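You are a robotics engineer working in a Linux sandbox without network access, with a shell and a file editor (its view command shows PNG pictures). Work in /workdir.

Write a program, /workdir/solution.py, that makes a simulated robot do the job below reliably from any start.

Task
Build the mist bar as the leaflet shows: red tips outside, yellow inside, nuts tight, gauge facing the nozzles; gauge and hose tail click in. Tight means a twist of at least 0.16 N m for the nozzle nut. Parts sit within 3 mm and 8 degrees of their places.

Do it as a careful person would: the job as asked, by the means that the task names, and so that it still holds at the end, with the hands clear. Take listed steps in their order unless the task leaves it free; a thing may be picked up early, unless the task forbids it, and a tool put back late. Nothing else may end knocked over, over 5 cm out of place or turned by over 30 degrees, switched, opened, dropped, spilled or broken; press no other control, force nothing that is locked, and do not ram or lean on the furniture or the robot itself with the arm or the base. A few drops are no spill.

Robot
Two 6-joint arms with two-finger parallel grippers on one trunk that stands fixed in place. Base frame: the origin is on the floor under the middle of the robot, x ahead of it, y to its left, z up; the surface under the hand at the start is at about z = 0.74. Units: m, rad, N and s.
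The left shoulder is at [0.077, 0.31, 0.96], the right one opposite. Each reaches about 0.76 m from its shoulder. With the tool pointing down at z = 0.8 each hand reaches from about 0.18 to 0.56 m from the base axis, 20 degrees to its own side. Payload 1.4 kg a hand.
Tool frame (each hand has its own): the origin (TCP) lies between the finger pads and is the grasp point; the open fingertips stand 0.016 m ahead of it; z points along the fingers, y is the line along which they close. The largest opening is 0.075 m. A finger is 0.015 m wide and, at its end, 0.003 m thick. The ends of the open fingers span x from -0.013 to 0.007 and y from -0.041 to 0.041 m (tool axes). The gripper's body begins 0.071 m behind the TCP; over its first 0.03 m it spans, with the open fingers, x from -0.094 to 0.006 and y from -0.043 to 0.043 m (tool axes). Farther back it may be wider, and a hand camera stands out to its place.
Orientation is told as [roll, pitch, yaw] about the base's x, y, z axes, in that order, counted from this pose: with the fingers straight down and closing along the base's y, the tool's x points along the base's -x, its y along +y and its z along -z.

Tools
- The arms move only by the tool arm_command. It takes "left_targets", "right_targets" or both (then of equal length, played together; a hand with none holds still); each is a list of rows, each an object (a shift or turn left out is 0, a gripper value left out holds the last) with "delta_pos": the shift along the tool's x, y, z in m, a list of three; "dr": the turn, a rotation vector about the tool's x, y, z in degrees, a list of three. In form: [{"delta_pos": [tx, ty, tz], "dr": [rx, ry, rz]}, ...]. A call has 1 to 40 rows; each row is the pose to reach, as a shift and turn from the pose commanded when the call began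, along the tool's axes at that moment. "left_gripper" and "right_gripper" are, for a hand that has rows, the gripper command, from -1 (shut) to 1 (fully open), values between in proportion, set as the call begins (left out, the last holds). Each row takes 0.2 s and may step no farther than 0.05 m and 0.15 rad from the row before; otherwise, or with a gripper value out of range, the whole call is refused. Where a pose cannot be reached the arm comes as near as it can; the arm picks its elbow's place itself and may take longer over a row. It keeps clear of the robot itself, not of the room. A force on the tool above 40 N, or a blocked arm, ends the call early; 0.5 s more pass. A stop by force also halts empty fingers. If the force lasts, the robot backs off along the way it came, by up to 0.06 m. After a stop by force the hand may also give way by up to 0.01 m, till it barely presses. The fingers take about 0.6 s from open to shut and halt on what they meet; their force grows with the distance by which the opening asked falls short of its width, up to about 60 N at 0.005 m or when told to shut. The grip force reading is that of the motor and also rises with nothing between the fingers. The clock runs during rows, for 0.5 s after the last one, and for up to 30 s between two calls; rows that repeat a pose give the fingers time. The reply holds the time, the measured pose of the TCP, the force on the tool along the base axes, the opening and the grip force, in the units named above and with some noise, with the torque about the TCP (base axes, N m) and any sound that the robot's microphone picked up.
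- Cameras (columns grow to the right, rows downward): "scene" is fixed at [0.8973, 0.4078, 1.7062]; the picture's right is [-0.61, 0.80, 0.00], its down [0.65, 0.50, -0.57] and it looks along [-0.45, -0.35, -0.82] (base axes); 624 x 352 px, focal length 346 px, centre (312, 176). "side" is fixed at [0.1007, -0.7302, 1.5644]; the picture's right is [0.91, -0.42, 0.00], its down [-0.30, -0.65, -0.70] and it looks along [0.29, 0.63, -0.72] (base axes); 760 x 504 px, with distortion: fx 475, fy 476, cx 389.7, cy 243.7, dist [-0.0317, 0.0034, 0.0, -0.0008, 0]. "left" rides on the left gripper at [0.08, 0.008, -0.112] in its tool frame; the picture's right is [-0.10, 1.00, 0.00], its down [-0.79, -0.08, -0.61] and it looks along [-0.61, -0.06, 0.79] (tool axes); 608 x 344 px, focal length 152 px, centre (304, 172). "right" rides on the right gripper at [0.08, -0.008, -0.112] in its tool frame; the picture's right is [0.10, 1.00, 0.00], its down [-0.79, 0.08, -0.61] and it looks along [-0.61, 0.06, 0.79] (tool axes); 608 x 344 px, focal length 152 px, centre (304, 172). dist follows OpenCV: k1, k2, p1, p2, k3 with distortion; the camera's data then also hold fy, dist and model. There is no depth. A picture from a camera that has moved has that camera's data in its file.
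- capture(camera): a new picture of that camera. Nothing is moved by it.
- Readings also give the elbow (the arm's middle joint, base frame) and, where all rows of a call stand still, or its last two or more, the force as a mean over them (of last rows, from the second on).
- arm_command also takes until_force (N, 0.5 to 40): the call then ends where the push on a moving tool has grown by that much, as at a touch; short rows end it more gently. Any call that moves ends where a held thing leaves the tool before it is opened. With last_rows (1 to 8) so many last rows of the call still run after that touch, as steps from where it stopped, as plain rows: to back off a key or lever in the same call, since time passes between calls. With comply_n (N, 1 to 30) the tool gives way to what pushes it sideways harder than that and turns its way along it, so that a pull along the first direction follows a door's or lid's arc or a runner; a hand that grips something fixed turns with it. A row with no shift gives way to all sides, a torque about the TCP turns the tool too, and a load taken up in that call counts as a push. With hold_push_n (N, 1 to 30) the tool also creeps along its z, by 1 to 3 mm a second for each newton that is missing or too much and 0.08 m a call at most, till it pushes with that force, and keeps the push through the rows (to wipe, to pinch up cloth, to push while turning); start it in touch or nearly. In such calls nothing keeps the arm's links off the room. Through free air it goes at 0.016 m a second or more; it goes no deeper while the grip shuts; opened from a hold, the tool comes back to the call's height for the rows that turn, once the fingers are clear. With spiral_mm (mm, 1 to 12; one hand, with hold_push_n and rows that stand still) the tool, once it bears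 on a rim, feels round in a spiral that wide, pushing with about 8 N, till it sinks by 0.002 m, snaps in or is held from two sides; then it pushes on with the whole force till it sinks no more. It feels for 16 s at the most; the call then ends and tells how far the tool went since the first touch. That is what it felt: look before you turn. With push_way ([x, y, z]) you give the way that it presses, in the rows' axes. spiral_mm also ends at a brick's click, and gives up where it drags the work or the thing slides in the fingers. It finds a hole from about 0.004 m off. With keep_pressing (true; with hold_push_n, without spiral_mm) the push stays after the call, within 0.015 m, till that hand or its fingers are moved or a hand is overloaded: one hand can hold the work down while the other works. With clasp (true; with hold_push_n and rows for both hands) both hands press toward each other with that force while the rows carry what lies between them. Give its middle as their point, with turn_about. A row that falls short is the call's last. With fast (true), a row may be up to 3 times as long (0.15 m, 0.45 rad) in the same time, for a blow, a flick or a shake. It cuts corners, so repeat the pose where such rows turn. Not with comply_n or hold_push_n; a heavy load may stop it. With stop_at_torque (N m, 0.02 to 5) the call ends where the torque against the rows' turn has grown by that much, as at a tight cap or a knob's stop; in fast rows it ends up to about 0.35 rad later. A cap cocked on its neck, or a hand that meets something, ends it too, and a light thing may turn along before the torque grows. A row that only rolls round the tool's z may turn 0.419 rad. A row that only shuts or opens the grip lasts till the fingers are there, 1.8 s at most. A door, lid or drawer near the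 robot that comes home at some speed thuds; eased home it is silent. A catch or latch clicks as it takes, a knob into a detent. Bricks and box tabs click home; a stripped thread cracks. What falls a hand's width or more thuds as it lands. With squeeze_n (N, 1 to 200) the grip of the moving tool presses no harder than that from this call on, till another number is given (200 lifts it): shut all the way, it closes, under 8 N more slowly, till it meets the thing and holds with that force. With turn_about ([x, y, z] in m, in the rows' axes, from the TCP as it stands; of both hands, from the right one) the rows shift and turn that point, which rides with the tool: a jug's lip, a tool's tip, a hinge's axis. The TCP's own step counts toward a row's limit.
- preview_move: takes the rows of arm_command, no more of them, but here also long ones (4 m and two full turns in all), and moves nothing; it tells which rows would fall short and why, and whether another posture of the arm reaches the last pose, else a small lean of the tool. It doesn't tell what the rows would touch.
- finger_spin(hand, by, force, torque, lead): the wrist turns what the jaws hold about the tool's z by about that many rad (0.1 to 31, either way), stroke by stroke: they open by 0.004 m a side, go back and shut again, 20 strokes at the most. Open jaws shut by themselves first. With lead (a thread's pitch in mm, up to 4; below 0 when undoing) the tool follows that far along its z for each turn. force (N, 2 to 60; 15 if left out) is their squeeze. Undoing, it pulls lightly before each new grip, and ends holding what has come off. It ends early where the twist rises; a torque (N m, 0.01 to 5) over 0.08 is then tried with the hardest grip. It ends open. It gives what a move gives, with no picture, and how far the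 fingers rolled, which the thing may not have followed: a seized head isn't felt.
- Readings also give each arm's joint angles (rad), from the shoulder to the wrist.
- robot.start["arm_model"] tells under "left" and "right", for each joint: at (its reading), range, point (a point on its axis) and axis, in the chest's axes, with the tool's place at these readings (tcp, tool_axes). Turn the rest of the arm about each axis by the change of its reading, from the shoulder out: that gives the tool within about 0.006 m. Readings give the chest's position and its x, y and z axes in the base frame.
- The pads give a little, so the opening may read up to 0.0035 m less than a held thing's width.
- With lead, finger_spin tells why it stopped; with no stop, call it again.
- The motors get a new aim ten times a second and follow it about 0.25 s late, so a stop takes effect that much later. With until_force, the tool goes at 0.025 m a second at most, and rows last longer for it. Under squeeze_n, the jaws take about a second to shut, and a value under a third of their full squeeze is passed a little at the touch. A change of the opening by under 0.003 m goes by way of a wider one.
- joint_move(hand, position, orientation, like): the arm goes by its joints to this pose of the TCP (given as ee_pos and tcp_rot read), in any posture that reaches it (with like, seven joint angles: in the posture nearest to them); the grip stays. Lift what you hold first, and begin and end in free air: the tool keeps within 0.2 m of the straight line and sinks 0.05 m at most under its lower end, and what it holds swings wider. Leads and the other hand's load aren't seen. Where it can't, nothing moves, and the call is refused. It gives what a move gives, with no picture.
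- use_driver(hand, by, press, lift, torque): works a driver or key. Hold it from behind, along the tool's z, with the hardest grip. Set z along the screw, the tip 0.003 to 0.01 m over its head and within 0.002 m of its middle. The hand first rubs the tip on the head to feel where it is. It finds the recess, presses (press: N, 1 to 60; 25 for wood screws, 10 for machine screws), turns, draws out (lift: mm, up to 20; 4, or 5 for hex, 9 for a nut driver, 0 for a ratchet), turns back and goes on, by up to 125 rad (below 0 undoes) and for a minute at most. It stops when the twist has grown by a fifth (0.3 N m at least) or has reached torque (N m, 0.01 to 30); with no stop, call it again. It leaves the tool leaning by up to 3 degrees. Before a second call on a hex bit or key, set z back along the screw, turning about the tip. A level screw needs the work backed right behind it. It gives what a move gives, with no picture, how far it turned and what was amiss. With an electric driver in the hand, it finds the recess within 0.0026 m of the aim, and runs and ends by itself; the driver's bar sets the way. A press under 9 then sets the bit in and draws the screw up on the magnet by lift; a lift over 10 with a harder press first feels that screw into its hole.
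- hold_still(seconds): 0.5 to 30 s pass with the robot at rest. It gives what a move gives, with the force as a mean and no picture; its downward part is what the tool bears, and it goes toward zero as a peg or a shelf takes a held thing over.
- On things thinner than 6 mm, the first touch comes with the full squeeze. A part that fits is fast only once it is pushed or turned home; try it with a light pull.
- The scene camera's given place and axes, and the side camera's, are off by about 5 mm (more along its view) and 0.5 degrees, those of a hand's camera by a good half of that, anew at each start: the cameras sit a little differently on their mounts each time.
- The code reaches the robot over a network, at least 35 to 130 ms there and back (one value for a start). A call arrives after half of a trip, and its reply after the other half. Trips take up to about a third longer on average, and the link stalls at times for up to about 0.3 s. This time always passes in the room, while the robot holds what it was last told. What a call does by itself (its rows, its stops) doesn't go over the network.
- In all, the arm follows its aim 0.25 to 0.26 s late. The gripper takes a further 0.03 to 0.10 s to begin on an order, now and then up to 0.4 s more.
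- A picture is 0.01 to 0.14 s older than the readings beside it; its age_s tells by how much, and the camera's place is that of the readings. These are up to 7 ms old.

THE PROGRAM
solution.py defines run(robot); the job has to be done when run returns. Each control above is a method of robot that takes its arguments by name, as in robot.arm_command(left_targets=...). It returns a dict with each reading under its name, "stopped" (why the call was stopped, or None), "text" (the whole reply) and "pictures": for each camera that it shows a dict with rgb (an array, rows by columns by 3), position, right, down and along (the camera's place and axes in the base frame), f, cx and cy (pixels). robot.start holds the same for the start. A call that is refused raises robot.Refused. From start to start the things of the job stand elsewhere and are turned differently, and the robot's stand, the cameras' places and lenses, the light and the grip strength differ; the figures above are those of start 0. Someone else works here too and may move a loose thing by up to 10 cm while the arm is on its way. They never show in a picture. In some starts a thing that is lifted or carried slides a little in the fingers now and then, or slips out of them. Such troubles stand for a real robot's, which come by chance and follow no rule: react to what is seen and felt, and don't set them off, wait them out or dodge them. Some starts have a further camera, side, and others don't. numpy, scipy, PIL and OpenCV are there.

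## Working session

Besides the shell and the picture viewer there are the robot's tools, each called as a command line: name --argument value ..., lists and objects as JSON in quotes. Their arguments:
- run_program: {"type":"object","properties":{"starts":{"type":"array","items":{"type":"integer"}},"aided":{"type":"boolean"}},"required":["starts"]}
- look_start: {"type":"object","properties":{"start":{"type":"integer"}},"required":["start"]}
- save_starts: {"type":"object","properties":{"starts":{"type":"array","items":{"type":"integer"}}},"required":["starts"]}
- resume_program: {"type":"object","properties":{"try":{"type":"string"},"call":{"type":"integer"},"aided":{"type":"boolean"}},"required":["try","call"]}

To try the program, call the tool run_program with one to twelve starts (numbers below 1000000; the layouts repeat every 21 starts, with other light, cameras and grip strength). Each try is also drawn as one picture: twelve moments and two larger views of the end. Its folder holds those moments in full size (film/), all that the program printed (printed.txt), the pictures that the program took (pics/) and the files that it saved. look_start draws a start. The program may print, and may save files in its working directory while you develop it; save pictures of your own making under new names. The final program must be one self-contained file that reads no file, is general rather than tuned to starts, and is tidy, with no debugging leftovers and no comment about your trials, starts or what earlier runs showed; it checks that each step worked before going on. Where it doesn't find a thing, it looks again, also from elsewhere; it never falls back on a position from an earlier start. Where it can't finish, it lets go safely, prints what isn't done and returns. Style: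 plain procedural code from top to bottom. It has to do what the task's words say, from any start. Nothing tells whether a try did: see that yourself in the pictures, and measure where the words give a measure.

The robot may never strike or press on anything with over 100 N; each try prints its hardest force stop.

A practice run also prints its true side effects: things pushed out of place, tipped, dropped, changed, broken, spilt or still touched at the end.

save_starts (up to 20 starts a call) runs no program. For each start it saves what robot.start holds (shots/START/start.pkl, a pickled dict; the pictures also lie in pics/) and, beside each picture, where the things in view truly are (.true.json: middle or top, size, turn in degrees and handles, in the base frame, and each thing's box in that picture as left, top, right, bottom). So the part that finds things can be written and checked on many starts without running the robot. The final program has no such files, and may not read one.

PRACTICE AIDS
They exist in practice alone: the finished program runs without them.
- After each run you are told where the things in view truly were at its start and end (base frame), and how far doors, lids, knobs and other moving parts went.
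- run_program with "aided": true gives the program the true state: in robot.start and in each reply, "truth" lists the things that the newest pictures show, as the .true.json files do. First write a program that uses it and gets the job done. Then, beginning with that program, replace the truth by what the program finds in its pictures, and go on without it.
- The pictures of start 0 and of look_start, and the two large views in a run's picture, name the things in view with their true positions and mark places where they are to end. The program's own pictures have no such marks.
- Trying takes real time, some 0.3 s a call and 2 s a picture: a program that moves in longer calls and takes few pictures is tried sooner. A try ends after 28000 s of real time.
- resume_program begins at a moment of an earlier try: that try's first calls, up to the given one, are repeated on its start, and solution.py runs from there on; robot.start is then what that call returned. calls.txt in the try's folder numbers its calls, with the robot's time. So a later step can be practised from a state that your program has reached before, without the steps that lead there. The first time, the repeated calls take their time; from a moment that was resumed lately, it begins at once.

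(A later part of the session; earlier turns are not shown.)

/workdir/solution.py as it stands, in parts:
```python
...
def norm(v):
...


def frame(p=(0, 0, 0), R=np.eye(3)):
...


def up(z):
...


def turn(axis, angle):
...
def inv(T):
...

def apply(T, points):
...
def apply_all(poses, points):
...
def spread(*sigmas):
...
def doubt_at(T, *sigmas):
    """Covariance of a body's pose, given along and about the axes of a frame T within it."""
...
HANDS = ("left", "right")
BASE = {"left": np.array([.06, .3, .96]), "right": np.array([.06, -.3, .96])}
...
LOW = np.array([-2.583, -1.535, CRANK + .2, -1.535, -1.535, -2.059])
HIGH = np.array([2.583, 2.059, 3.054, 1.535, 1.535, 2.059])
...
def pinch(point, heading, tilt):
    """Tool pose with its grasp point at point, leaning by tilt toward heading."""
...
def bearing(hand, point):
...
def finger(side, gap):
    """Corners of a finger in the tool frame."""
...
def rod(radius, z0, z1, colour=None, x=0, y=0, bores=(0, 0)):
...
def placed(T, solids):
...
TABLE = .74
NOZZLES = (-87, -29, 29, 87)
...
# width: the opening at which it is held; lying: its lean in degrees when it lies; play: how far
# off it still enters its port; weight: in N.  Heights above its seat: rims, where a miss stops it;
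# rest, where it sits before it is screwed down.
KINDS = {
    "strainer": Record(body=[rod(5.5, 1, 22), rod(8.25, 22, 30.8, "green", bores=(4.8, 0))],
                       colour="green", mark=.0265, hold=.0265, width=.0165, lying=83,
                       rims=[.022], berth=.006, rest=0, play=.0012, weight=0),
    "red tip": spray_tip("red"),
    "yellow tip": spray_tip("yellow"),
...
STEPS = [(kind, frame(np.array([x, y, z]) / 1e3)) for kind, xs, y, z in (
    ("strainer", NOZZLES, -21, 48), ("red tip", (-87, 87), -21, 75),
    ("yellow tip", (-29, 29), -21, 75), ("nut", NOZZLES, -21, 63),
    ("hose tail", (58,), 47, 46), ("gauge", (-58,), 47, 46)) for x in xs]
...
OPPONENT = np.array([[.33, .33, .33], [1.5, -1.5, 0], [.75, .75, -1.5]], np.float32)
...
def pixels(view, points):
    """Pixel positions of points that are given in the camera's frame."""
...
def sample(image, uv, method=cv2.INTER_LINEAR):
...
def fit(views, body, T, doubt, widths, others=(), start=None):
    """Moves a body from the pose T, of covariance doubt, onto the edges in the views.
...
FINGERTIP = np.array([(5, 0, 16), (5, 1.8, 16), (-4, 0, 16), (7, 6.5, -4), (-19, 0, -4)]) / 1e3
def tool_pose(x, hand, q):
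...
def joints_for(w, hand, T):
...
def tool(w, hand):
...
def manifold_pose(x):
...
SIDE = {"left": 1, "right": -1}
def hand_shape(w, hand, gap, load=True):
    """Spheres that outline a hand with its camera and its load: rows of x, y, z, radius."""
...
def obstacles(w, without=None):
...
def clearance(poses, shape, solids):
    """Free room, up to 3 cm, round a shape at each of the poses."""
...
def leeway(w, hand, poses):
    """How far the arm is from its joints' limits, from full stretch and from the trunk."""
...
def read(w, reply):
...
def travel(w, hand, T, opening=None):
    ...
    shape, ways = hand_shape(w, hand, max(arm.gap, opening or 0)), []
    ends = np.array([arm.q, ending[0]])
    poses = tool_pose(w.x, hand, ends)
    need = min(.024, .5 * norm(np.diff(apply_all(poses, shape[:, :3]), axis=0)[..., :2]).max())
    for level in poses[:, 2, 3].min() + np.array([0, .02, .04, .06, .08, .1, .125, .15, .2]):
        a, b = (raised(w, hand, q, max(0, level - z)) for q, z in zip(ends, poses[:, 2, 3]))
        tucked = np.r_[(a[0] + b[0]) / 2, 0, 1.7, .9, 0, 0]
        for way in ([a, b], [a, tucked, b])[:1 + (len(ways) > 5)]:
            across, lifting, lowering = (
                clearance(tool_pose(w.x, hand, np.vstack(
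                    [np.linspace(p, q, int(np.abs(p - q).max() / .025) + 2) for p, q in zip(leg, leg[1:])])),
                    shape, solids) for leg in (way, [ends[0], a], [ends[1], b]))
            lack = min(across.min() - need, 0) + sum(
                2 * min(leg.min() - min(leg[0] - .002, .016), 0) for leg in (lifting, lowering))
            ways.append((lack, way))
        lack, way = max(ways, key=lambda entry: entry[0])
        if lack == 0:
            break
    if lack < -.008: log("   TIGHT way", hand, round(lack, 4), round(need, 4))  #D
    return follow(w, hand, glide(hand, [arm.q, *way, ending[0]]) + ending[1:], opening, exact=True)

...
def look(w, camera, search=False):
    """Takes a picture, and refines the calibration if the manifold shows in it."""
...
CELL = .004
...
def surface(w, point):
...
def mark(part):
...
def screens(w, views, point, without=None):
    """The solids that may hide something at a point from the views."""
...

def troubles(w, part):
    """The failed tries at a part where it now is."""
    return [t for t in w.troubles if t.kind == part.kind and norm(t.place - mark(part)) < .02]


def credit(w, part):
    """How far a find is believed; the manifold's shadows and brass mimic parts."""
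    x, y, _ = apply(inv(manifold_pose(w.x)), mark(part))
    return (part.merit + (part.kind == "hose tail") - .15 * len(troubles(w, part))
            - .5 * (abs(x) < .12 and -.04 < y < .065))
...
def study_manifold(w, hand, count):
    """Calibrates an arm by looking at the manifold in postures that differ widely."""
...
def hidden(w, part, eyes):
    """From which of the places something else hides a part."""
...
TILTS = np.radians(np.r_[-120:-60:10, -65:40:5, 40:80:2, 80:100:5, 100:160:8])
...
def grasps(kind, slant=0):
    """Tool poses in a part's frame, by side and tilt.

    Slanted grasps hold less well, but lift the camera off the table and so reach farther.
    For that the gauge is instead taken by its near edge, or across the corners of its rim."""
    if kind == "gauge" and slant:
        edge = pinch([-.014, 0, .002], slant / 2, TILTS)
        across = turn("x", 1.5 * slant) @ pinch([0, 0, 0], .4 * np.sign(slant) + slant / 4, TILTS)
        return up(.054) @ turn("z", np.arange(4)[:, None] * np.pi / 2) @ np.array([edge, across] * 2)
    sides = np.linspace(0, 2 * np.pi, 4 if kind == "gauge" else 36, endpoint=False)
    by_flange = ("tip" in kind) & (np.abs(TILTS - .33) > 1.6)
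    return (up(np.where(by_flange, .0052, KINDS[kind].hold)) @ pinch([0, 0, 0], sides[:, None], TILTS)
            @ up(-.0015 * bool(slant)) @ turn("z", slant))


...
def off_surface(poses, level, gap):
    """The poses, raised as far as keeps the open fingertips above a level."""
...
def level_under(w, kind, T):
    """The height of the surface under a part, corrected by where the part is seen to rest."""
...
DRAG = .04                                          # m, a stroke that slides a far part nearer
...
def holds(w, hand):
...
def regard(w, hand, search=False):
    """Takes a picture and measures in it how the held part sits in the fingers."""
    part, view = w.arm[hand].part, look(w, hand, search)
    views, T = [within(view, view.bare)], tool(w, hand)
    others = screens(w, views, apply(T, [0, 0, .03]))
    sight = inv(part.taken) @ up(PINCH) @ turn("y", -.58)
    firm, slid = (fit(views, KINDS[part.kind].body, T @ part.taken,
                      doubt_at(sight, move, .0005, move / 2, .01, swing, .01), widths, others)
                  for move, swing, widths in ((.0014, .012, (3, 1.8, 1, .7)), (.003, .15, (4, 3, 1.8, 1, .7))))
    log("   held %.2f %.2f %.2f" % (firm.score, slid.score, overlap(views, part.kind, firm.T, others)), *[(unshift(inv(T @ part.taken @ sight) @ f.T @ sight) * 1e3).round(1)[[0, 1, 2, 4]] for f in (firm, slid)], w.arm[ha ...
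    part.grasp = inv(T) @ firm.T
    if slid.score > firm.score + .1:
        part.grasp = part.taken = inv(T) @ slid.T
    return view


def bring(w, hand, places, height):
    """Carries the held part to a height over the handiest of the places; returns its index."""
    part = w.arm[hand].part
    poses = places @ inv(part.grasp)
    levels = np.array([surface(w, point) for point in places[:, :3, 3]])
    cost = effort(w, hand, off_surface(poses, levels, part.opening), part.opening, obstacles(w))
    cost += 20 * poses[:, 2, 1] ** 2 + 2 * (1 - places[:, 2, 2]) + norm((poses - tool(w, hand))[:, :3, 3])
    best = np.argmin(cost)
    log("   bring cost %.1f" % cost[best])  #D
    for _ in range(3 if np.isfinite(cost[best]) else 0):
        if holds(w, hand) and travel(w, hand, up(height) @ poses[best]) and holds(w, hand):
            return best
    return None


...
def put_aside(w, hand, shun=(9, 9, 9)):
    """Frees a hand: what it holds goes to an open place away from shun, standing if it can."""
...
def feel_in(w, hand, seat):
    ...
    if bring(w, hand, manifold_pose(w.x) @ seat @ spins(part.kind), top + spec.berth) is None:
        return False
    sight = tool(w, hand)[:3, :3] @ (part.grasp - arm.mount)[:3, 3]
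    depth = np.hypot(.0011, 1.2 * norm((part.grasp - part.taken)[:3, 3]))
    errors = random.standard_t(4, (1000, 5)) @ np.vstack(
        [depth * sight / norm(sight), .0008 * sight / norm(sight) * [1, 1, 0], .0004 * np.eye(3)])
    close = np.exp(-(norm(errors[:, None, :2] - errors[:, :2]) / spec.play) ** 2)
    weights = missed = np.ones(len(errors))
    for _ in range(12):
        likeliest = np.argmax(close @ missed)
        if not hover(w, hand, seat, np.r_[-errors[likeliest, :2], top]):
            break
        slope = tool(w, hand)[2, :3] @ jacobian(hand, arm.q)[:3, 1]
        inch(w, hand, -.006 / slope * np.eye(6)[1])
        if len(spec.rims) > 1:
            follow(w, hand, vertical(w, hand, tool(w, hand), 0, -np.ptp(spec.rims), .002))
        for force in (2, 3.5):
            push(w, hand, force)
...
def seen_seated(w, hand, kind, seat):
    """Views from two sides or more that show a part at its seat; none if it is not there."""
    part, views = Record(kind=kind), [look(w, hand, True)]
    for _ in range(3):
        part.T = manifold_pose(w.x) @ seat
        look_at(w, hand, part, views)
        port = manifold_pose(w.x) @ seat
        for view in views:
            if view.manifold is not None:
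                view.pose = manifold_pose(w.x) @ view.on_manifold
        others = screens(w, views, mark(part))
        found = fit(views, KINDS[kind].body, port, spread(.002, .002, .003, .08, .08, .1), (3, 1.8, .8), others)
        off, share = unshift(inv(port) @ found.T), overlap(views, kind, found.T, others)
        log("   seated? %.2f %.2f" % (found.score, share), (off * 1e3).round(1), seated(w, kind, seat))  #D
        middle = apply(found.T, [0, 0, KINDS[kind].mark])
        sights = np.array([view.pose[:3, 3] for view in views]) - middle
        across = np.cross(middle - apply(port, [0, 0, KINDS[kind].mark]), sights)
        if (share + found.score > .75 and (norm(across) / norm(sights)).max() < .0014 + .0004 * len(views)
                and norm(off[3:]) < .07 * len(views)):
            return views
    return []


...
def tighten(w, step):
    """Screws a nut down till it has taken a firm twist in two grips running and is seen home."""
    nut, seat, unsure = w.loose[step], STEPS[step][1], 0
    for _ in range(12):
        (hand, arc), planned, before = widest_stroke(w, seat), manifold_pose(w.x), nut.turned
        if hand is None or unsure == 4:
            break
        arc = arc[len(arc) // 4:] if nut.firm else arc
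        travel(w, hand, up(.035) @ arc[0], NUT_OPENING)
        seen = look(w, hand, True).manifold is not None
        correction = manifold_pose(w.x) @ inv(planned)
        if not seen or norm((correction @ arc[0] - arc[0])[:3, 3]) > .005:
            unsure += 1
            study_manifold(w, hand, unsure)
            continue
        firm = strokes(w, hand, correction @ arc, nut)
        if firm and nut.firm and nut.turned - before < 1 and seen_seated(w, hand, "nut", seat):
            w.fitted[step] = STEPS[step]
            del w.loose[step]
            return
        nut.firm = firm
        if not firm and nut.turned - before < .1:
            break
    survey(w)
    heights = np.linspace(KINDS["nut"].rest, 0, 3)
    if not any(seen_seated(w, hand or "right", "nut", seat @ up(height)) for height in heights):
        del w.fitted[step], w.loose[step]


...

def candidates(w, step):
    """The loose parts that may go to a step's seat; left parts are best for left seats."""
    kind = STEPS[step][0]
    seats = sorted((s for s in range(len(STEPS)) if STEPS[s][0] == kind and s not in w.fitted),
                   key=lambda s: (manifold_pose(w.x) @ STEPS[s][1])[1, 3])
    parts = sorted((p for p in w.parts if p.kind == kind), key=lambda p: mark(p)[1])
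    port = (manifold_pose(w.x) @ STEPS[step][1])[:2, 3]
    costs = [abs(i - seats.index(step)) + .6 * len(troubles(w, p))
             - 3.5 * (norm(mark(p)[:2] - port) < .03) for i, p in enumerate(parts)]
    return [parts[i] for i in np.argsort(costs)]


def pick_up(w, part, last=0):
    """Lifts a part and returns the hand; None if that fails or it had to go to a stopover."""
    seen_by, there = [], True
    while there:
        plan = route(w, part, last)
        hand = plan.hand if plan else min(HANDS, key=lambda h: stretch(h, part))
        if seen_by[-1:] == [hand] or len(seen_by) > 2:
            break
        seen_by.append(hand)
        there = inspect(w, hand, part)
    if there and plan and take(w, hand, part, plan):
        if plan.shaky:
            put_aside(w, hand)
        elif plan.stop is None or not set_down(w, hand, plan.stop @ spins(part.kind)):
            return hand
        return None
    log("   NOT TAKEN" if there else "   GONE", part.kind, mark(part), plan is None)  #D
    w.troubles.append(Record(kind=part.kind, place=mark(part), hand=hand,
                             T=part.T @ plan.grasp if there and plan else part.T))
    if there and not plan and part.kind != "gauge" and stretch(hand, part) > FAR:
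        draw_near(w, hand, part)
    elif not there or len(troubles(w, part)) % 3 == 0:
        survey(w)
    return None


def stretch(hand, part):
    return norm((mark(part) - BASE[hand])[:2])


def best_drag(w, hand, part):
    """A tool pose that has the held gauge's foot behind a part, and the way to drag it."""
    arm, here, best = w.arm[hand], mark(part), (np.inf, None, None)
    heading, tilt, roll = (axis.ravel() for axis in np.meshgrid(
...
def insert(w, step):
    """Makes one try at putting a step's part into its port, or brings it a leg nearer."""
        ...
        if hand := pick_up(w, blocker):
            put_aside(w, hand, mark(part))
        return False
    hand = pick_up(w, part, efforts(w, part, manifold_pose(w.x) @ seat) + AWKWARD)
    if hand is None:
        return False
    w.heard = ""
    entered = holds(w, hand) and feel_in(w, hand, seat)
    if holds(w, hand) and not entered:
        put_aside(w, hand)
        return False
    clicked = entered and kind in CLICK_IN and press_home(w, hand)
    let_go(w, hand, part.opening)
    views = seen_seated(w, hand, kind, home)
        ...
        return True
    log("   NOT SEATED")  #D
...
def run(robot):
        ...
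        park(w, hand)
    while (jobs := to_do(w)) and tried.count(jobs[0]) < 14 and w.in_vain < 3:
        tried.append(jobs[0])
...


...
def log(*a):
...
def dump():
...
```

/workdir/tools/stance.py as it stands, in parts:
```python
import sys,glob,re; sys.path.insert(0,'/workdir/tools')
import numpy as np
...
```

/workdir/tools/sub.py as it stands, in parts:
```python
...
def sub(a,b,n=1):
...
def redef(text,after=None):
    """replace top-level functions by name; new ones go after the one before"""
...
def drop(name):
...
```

View /workdir/v/a.png

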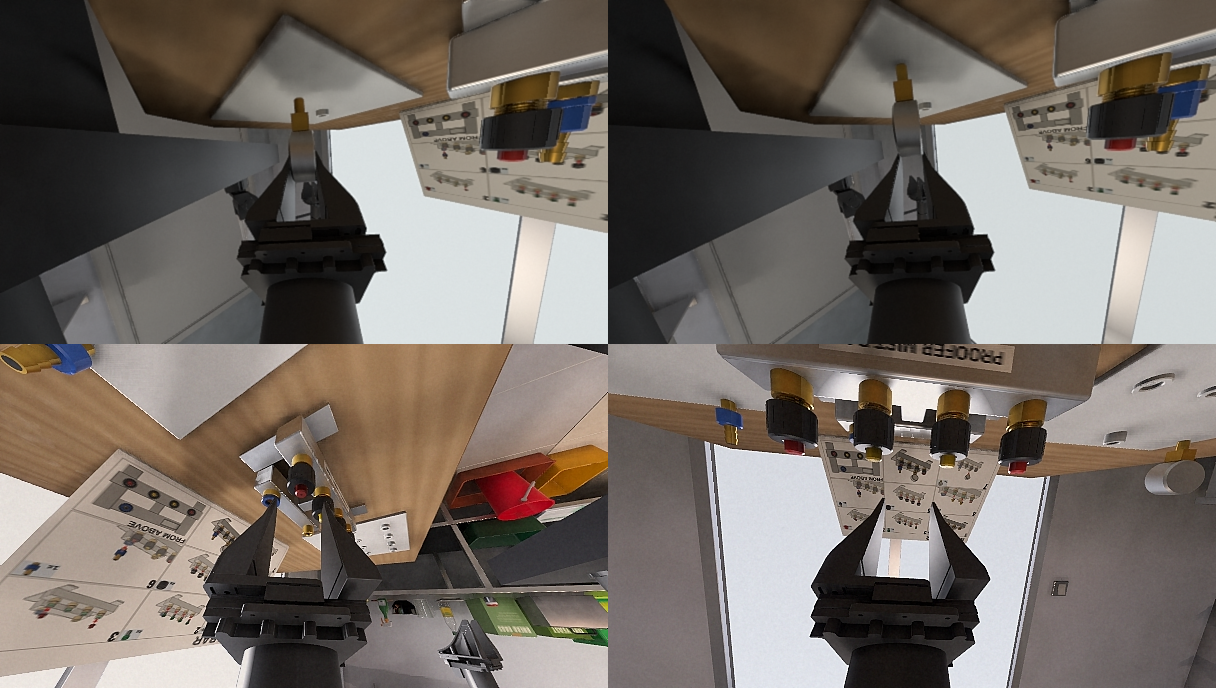

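```bash
cd /workdir && cp -r src /tmp/src_031 && cat > /tmp/e.py <<'E'
import sys; sys.path.insert(0,'/workdir/tools')
from sub import *
redef('''
def effort(w, hand, poses, gap, solids, lenient=False):
    """A cost for each tool pose: low with room and reach to spare, inf without."""
    q, above = joints_for(w, hand, poses), up(.025 if lenient else .035) @ poses
    slack = np.minimum(leeway(w, hand, poses), leeway(w, hand, above))
    shape, cost = hand_shape(w, hand, gap, load=False), np.full(slack.shape, np.inf)
    ok = (slack > (.005 if lenient else .015)) & (apply_all(poses, shape[-1:, :3])[..., 0, 2] > TABLE)
    tips, body = shape[shape[:, 2] > -.01], shape[shape[:, 2] <= -.01]
    near = clearance(poses[ok], tips, solids)
    room = clearance(np.stack([poses[ok], above[ok]]), body, solids).min(0)
    strain = 2 * np.exp(-slack[ok] / .15) + .2 * (q[ok][:, 4:] ** 2).sum(1)
    cost[ok] = np.where(np.minimum(room, near + .003) > -.001 * lenient,
                        3 * np.exp(-near / .002) + 3 * np.exp(-room / .005) + strain, np.inf)
    return cost
''')
sub('''    cost = effort(w, hand, off_surface(poses, levels, part.opening), part.opening, obstacles(w))
''','''    cost = effort(w, hand, off_surface(poses, levels, part.opening), part.opening, obstacles(w), True)
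''')
redef('''
def troubles(w, part):
    """The failed tries at a part where it now is."""
    return [t for t in w.troubles if t.kind == part.kind and norm(t.place - mark(part)) < .02]

def note_trouble(w, hand, part, grasp):
    """Remembers a grasp that came to nothing, so that the next one will differ."""
    w.troubles.append(Record(kind=part.kind, place=mark(part), hand=hand, T=part.T @ grasp))
''')
sub('''    w.troubles.append(Record(kind=part.kind, place=mark(part), hand=hand,
                             T=part.T @ plan.grasp if there and plan else part.T))
''','''    note_trouble(w, hand, part, plan.grasp if there and plan else np.eye(4))
''')
sub('''    if holds(w, hand) and not entered:
        put_aside(w, hand)
''','''    if holds(w, hand) and not entered:
        put_aside(w, hand)
        note_trouble(w, hand, part, inv(part.grasp))
''')
sub('tried.count(jobs[0]) < 14','tried.count(jobs[0]) < 20')
sub('''    nut, seat, unsure = w.loose[step], STEPS[step][1], 0
''','''    nut, seat, unsure, views = w.loose[step], STEPS[step][1], 0, []
''')
sub('''        seen = look(w, hand, True).manifold is not None
        correction = manifold_pose(w.x) @ inv(planned)
''','''        seen = any(view.manifold is not None for view in views + [look(w, hand, True)])
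        correction, views = manifold_pose(w.x) @ inv(planned), []
''')
sub('''            study_manifold(w, hand, unsure)
''','''            views = study_manifold(w, hand, unsure)
''')
sub('''        nut.firm = firm
''','''        nut.firm, unsure = firm, 0
''')
sub("    for _ in range(12):\n        (hand, arc)","    for _ in range(16):\n        (hand, arc)")
E
python /tmp/e.py; python tools/build.py final; awk 'length>100' solution.py | wc -l; awk 'length>100 {print length": "$0}' solution.py | cut -c1-140; wc solution.py; python tools/build.py debug
```

```text
38
101:     """Joint angles kept in range; an elbow that must bend more leaves the hand's direction alone."""
105:     return Record(body=[rod(4.1, .6, 4, colour), rod(8.5, 4, 6.5, colour), rod(5.25, 6.5, 17.9, colour)],
102:                     + placed(up(.054) @ turn("x", np.pi / 2), [rod(25, -9.5, 9.5), rod(23, -11, 11)]),
102:                   tones=np.int16(smooth @ OPPONENT.T * 64), free=np.full(rgb.shape[:2], 64, np.uint8),
105:             rows += [((u + v + s * axes[i]) * half, axes[i], u, v) for s in evenly(1.4 * half[i] / step)]
111:     return np.array(places) / 1e3, ["black" if x in capped else "yellow" for x in NOZZLES] + ["yellow", "blue"]
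101:         tries += [(T, spread([.01] * 3, [.05] * 3), 3) for T in spot_manifold(view, places, colours)]
106:         found = fit([view], MANIFOLD, T, prior, (width, .6 * width, 1.2, .7), placed(T, fitted_solids(w)))
105:         uv = pixels(view, apply(from_tool[-1], (FINGERTIP + [0, w.arm[hand].gap / 2, 0]) * [1, side, 1]))
106:         cv2.fillConvexPoly(shape, cv2.convexHull(np.round((uv - due[-1]) * 10 + 200).astype(np.int32)), 0)
101:     return solids + [s for p in w.parts if p is not without for s in placed(p.T, KINDS[p.kind].body)]
104:     return np.min([(q - LOW).min(-1), (HIGH - q).min(-1), unstretched, 1.2 + SIDE[hand] * q[..., 0]], 0)
109:                     [np.linspace(p, q, int(np.abs(p - q).max() / .025) + 2) for p, q in zip(leg, leg[1:])])),
102: GRID = np.stack(np.meshgrid(np.arange(.1, 1, CELL), np.arange(-.85, .85, CELL), [TABLE]), -1)[:, :, 0]
101:         x, y = across * np.cos(yaw) + along * np.sin(yaw), along * np.cos(yaw) - across * np.sin(yaw)
105:             seen = [(view, apply(inv(view.pose), [point])) for view in masked if in_sight(view, [point])]
101:             light = np.log(sample(view.tones, pixels(view, apply(inv(view.pose), face)))[..., 0] + 8)
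104:     worth += np.minimum(norm(way[:, None] - before / norm(before)[:, None]).min(1), .8 if views else .4)
101:         return up(.054) @ turn("z", np.arange(4)[:, None] * np.pi / 2) @ np.array([edge, across] * 2)
102:     return (up(np.where(by_flange, .0052, KINDS[kind].hold)) @ pinch([0, 0, 0], sides[:, None], TILTS)
101:     lowest = apply_all(poses, np.vstack([finger(side, gap)[:4] for side in (-1, 1)]))[..., 2].min(-1)
102:     ok = (slack > (.005 if lenient else .015)) & (apply_all(poses, shape[-1:, :3])[..., 0, 2] > TABLE)
107:             cost[i] += 2 * hidden(w, part, (poses @ w.arm[hand].mount)[..., :3, 3]) + .7 * (hand != w.busy)
101:     middle = apply(part.T, [0, 0, .054]) if part.kind == "gauge" else (body.min(0) + body.max(0)) / 2
104:         poses = pinch(middle, bearing(hand, middle) + heading, tilt) @ frame(np.outer(ahead, [1, 0, 0]))
105:                 plan = Record(hand=hand, grasp=inv(part.T) @ poses[best], width=widths[best], shaky=True)
103: NUT_OPENING = .044                                  # m between the fingers as they go back round a nut
111:                   for move, swing, widths in ((.0014, .012, (3, 1.8, 1, .7)), (.003, .15, (4, 3, 1.8, 1, .7))))
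102:     cost = effort(w, hand, off_surface(poses, levels, part.opening), part.opening, obstacles(w), True)
106:     cost += 20 * poses[:, 2, 1] ** 2 + 2 * (1 - places[:, 2, 2]) + norm((poses - tool(w, hand))[:, :3, 3])
112:         found = fit(views, KINDS[kind].body, port, spread(.002, .002, .003, .08, .08, .1), (3, 1.8, .8), others)
106:         if (share + found.score > .75 and (norm(across) / norm(sights)).max() < .0014 + .0004 * len(views)
107:         for least_room, least_slack, risk in ((.007, .1, 0), (.005, .08, 2), (.003, .06, 5), (0, .02, 14)):
108:         foot = np.r_[here[:2], level_under(w, part.kind, part.T)] + way * ((body - here) @ way - .011).min()
109:         cost = (sum(effort(w, hand, frame(way * d) @ starts, arm.gap, obstacles(w, part)) for d in (0, DRAG))
108:                 + (axes @ way / .12) ** 2 + 3 * norm(axes[:, :2]) ** 2 + 4 * abs(aside) + 9 * (room < .012))
106:             and kind != "nut" and seen_seated(w, min(HANDS, key=lambda h: stretch(h, part)), kind, home)):
101:     """The jobs that are left, in order.  All nuts go on before any is turned, to shield the tips."""
 2016 12814 94751 solution.py
```

```bash
cd /workdir && python tools/build.py final && cp solution.py /tmp/before.py && cat > /tmp/e.py <<'E'
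import sys; sys.path.insert(0,'/workdir/tools')
from sub import *
def brk(a,b,indent):
    sub(a+' '+b, a+'\n'+' '*indent+b)
sub('''"""Joint angles kept in range; an elbow that must bend more leaves the hand's direction alone."""''','''"""Joint angles kept in range; an elbow that must bend more keeps the hand's direction."""''')
brk('rod(8.5, 4, 6.5, colour),','rod(5.25, 6.5, 17.9, colour)],',24)
brk('placed(up(.054) @ turn("x", np.pi / 2),','[rod(25, -9.5, 9.5)',29)
brk('tones=np.int16(smooth @ OPPONENT.T * 64),','free=',18)
brk('* half, axes[i], u, v)','for s in evenly',21)
sub('''    return np.array(places) / 1e3, ["black" if x in capped else "yellow" for x in NOZZLES] + ["yellow", "blue"]
''','''    colours = ["black" if x in capped else "yellow" for x in NOZZLES] + ["yellow", "blue"]
    return np.array(places) / 1e3, colours
''')
brk('spread([.01] * 3, [.05] * 3), 3)','for T in spot',18)
brk('(width, .6 * width, 1.2, .7),','placed(T, fitted',20)
sub('''        uv = pixels(view, apply(from_tool[-1], (FINGERTIP + [0, w.arm[hand].gap / 2, 0]) * [1, side, 1]))
        cv2.fillConvexPoly(shape, cv2.convexHull(np.round((uv - due[-1]) * 10 + 200).astype(np.int32)), 0)
''','''        points = (FINGERTIP + [0, w.arm[hand].gap / 2, 0]) * [1, side, 1]
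        uv = (pixels(view, apply(from_tool[-1], points)) - due[-1]) * 10 + 200
        cv2.fillConvexPoly(shape, cv2.convexHull(np.round(uv).astype(np.int32)), 0)
''')
sub('''    return solids + [s for p in w.parts if p is not without for s in placed(p.T, KINDS[p.kind].body)]
''','''    parts = [p for p in w.parts if p is not without]
    return solids + [s for p in parts for s in placed(p.T, KINDS[p.kind].body)]
''')
sub('''    return np.min([(q - LOW).min(-1), (HIGH - q).min(-1), unstretched, 1.2 + SIDE[hand] * q[..., 0]], 0)
''','''    off_trunk = 1.2 + SIDE[hand] * q[..., 0]
    return np.min([(q - LOW).min(-1), (HIGH - q).min(-1), unstretched, off_trunk], 0)
''')
sub('''            across, lifting, lowering = (
                clearance(tool_pose(w.x, hand, np.vstack(
                    [np.linspace(p, q, int(np.abs(p - q).max() / .025) + 2) for p, q in zip(leg, leg[1:])])),
                    shape, solids) for leg in (way, [ends[0], a], [ends[1], b]))
''','''            across, lifting, lowering = (clearance(tool_pose(w.x, hand, finely(leg)), shape, solids)
                                         for leg in (way, [ends[0], a], [ends[1], b]))
''')
redef('''
def finely(stops):
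    """Joint angles at short intervals along a way."""
    return np.vstack([np.linspace(a, b, int(np.abs(a - b).max() / .025) + 2)
                      for a, b in zip(stops, stops[1:])])
''','glide')
sub('''GRID = np.stack(np.meshgrid(np.arange(.1, 1, CELL), np.arange(-.85, .85, CELL), [TABLE]), -1)[:, :, 0]''','''GRID = np.dstack(np.meshgrid(np.arange(.1, 1, CELL), np.arange(-.85, .85, CELL), [TABLE]))''')
brk('apply(inv(view.pose), [point]))','for view in masked',20)
sub('''            light = np.log(sample(view.tones, pixels(view, apply(inv(view.pose), face)))[..., 0] + 8)
''','''            uv = pixels(view, apply(inv(view.pose), face))
            light = np.log(sample(view.tones, uv)[..., 0] + 8)
''')
sub('''    worth += np.minimum(norm(way[:, None] - before / norm(before)[:, None]).min(1), .8 if views else .4)
''','''    novelty = norm(way[:, None] - before / norm(before)[:, None]).min(1)
    worth += np.minimum(novelty, .8 if views else .4)
''')
sub('''        return up(.054) @ turn("z", np.arange(4)[:, None] * np.pi / 2) @ np.array([edge, across] * 2)
    sides = np.linspace(0, 2 * np.pi, 4 if kind == "gauge" else 36, endpoint=False)
    by_flange = ("tip" in kind) & (np.abs(TILTS - .33) > 1.6)
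    return (up(np.where(by_flange, .0052, KINDS[kind].hold)) @ pinch([0, 0, 0], sides[:, None], TILTS)
''','''        return up(.054) @ turn("z", sides) @ np.array([edge, across] * 2)
    by_flange = ("tip" in kind) & (np.abs(TILTS - .33) > 1.6)
    return (up(np.where(by_flange, .0052, KINDS[kind].hold)) @ pinch([0, 0, 0], sides, TILTS)
''')
sub('''    if kind == "gauge" and slant:
''','''    sides = np.linspace(0, 2 * np.pi, 4 if kind == "gauge" else 36, endpoint=False)[:, None]
    if kind == "gauge" and slant:
''')
sub('''    lowest = apply_all(poses, np.vstack([finger(side, gap)[:4] for side in (-1, 1)]))[..., 2].min(-1)
''','''    tips = np.vstack([finger(side, gap)[:4] for side in (-1, 1)])
    lowest = apply_all(poses, tips)[..., 2].min(-1)
''')
sub('''    ok = (slack > (.005 if lenient else .015)) & (apply_all(poses, shape[-1:, :3])[..., 0, 2] > TABLE)
''','''    ok = (slack > .015 - .01 * lenient) & (apply_all(poses, shape[-1:, :3])[..., 0, 2] > TABLE)
''')
sub('''            cost[i] += 2 * hidden(w, part, (poses @ w.arm[hand].mount)[..., :3, 3]) + .7 * (hand != w.busy)
''','''            eyes = (poses @ w.arm[hand].mount)[..., :3, 3]
            cost[i] += 2 * hidden(w, part, eyes) + .7 * (hand != w.busy)
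''')
sub('''    middle = apply(part.T, [0, 0, .054]) if part.kind == "gauge" else (body.min(0) + body.max(0)) / 2
''','''    middle = (body.min(0) + body.max(0)) / 2
    if part.kind == "gauge":
        middle = apply(part.T, [0, 0, .054])
''')
sub('''        poses = pinch(middle, bearing(hand, middle) + heading, tilt) @ frame(np.outer(ahead, [1, 0, 0]))
''','''        poses = (pinch(middle, bearing(hand, middle) + heading, tilt)
                 @ frame(np.outer(ahead, [1, 0, 0])))
''')
brk('grasp=inv(part.T) @ poses[best],','width=widths[best]',30)
sub('# m between the fingers as they go back round a nut','# m, the opening for going back round a nut')
sub('''    firm, slid = (fit(views, KINDS[part.kind].body, T @ part.taken,
                      doubt_at(sight, move, .0005, move / 2, .01, swing, .01), widths, others)
                  for move, swing, widths in ((.0014, .012, (3, 1.8, 1, .7)), (.003, .15, (4, 3, 1.8, 1, .7))))
''','''    firm, slid = (fit(views, KINDS[part.kind].body, T @ part.taken,
                      doubt_at(sight, move, .0005, move / 2, .01, swing, .01), widths, others)
                  for move, swing, widths in ((.0014, .012, (3, 1.8, 1, .7)),
                                              (.003, .15, (4, 3, 1.8, 1, .7))))
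''')
sub('''    levels = np.array([surface(w, point) for point in places[:, :3, 3]])
    cost = effort(w, hand, off_surface(poses, levels, part.opening), part.opening, obstacles(w), True)
    cost += 20 * poses[:, 2, 1] ** 2 + 2 * (1 - places[:, 2, 2]) + norm((poses - tool(w, hand))[:, :3, 3])
''','''    lifted = off_surface(poses, np.array([surface(w, p) for p in places[:, :3, 3]]), part.opening)
    cost = (effort(w, hand, lifted, part.opening, obstacles(w), True) + 20 * poses[:, 2, 1] ** 2
            + 2 * (1 - places[:, 2, 2]) + norm((poses - tool(w, hand))[:, :3, 3]))
''')
sub('''        others = screens(w, views, mark(part))
        found = fit(views, KINDS[kind].body, port, spread(.002, .002, .003, .08, .08, .1), (3, 1.8, .8), others)
''','''        others, doubt = screens(w, views, mark(part)), spread(.002, .002, .003, .08, .08, .1)
        found = fit(views, KINDS[kind].body, port, doubt, (3, 1.8, .8), others)
''')
sub('''        if (share + found.score > .75 and (norm(across) / norm(sights)).max() < .0014 + .0004 * len(views)
                and norm(off[3:]) < .07 * len(views)):
''','''        if (share + found.score > .75 and norm(off[3:]) < .07 * len(views)
                and (norm(across) / norm(sights)).max() < .0014 + .0004 * len(views)):
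''')
brk('((.007, .1, 0), (.005, .08, 2),','(.003, .06, 5)',46)
sub('''        foot = np.r_[here[:2], level_under(w, part.kind, part.T)] + way * ((body - here) @ way - .011).min()
''','''        behind = way * ((body - here) @ way - .011).min()
        foot = np.r_[here[:2], level_under(w, part.kind, part.T)] + behind
''')
sub('''        cost = (sum(effort(w, hand, frame(way * d) @ starts, arm.gap, obstacles(w, part)) for d in (0, DRAG))
                + (axes @ way / .12) ** 2 + 3 * norm(axes[:, :2]) ** 2 + 4 * abs(aside) + 9 * (room < .012))
''','''        cost = (sum(effort(w, hand, frame(way * d) @ starts, arm.gap, obstacles(w, part))
                    for d in (0, DRAG)) + 4 * abs(aside) + 9 * (room < .012)
                + (axes @ way / .12) ** 2 + 3 * norm(axes[:, :2]) ** 2)
''')
sub('''seen_seated(w, min(HANDS, key=lambda h: stretch(h, part)), kind, home)''','''seen_seated(w, nearer_hand(part), kind, home)''')
sub('''else min(HANDS, key=lambda h: stretch(h, part))''','''else nearer_hand(part)''')
drop('stretch')
redef('''
def stretch(hand, part):
    return norm((mark(part) - BASE[hand])[:2])

def nearer_hand(part):
    return min(HANDS, key=lambda hand: stretch(hand, part))
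''','candidates')
sub('''"""The jobs that are left, in order.  All nuts go on before any is turned, to shield the tips."""''','''"""The jobs left, in order.  All nuts go on before any is turned, to shield the tips."""''')
sub('''# off it still enters its port; weight: in N.  Heights above its seat: rims, where a miss stops it;
# rest, where it sits before it is screwed down.
''','''# off it still enters its port; berth: its distance from the rim on arrival; weight: in N.
# Heights above its seat: rims, where a miss stops it; rest, where it sits until screwed down.
''')
E
python /tmp/e.py; python tools/build.py final; awk 'length>100 {print length": "$0}' solution.py | cut -c1-140; python - <<'E'
import ast,numpy as np,importlib.util
def L(f):
    s=importlib.util.spec_from_file_location('m',f);m=importlib.util.module_from_spec(s);s.loader.exec_module(m);return m
a,b=L('/tmp/before.py'),L('/workdir/solution.py')
print(np.array_equal(a.GRID,b.GRID),[np.allclose(a.grasps(k,s),b.grasps(k,s)) for k in a.KINDS for s in (0,.12)])
A={n.name:ast.dump(n) for n in ast.parse(open('/tmp/before.py').read()).body if hasattr(n,'name')}
B={n.name:ast.dump(n) for n in ast.parse(open('/workdir/solution.py').read()).body if hasattr(n,'name')}
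print([k for k in B if A.get(k)!=B[k]])
E
grep -n -i -E "start [0-9]|trial|earlier|debug|DBG|log\(" solution.py; python tools/build.py debug
```

```text
101:         x, y = across * np.cos(yaw) + along * np.sin(yaw), along * np.cos(yaw) - across * np.sin(yaw)
True [True, True, True, True, True, True, True, True, True, True, True, True]
['limited', 'landmarks', 'calibrate_fingers', 'obstacles', 'leeway', 'finely', 'travel', 'dial_side', 'look_at', 'grasps', 'off_surface', 'effort', 'first_efforts', 'rough_grasp', 'bring', 'seen_seated', 'nearer_hand', 'pick_up', 'best_drag', 'insert', 'to_do']
268:    log = np.log(rgb + 8)
1234:            light = np.log(sample(view.tones, uv)[..., 0] + 8)
1779:                worth = (8 * np.log(len(arc)) - risk - 4 * abs(tilt - .35)
1965:    for earlier, (kind, seat) in list(w.fitted.items()):
1970:                del w.fitted[earlier]
```

```bash
cd /workdir && cat > /tmp/e.py <<'E'
import sys; sys.path.insert(0,'/workdir/tools')
from sub import *
sub('''        x, y = across * np.cos(yaw) + along * np.sin(yaw), along * np.cos(yaw) - across * np.sin(yaw)
''','''        x = across * np.cos(yaw) + along * np.sin(yaw)
        y = along * np.cos(yaw) - across * np.sin(yaw)
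''')
E
python /tmp/e.py; python tools/build.py debug; df -h /workdir | tail -1; du -sh runs
```

```text
/dev/vda        252G   14G   68G  17% /
11G	runs
```

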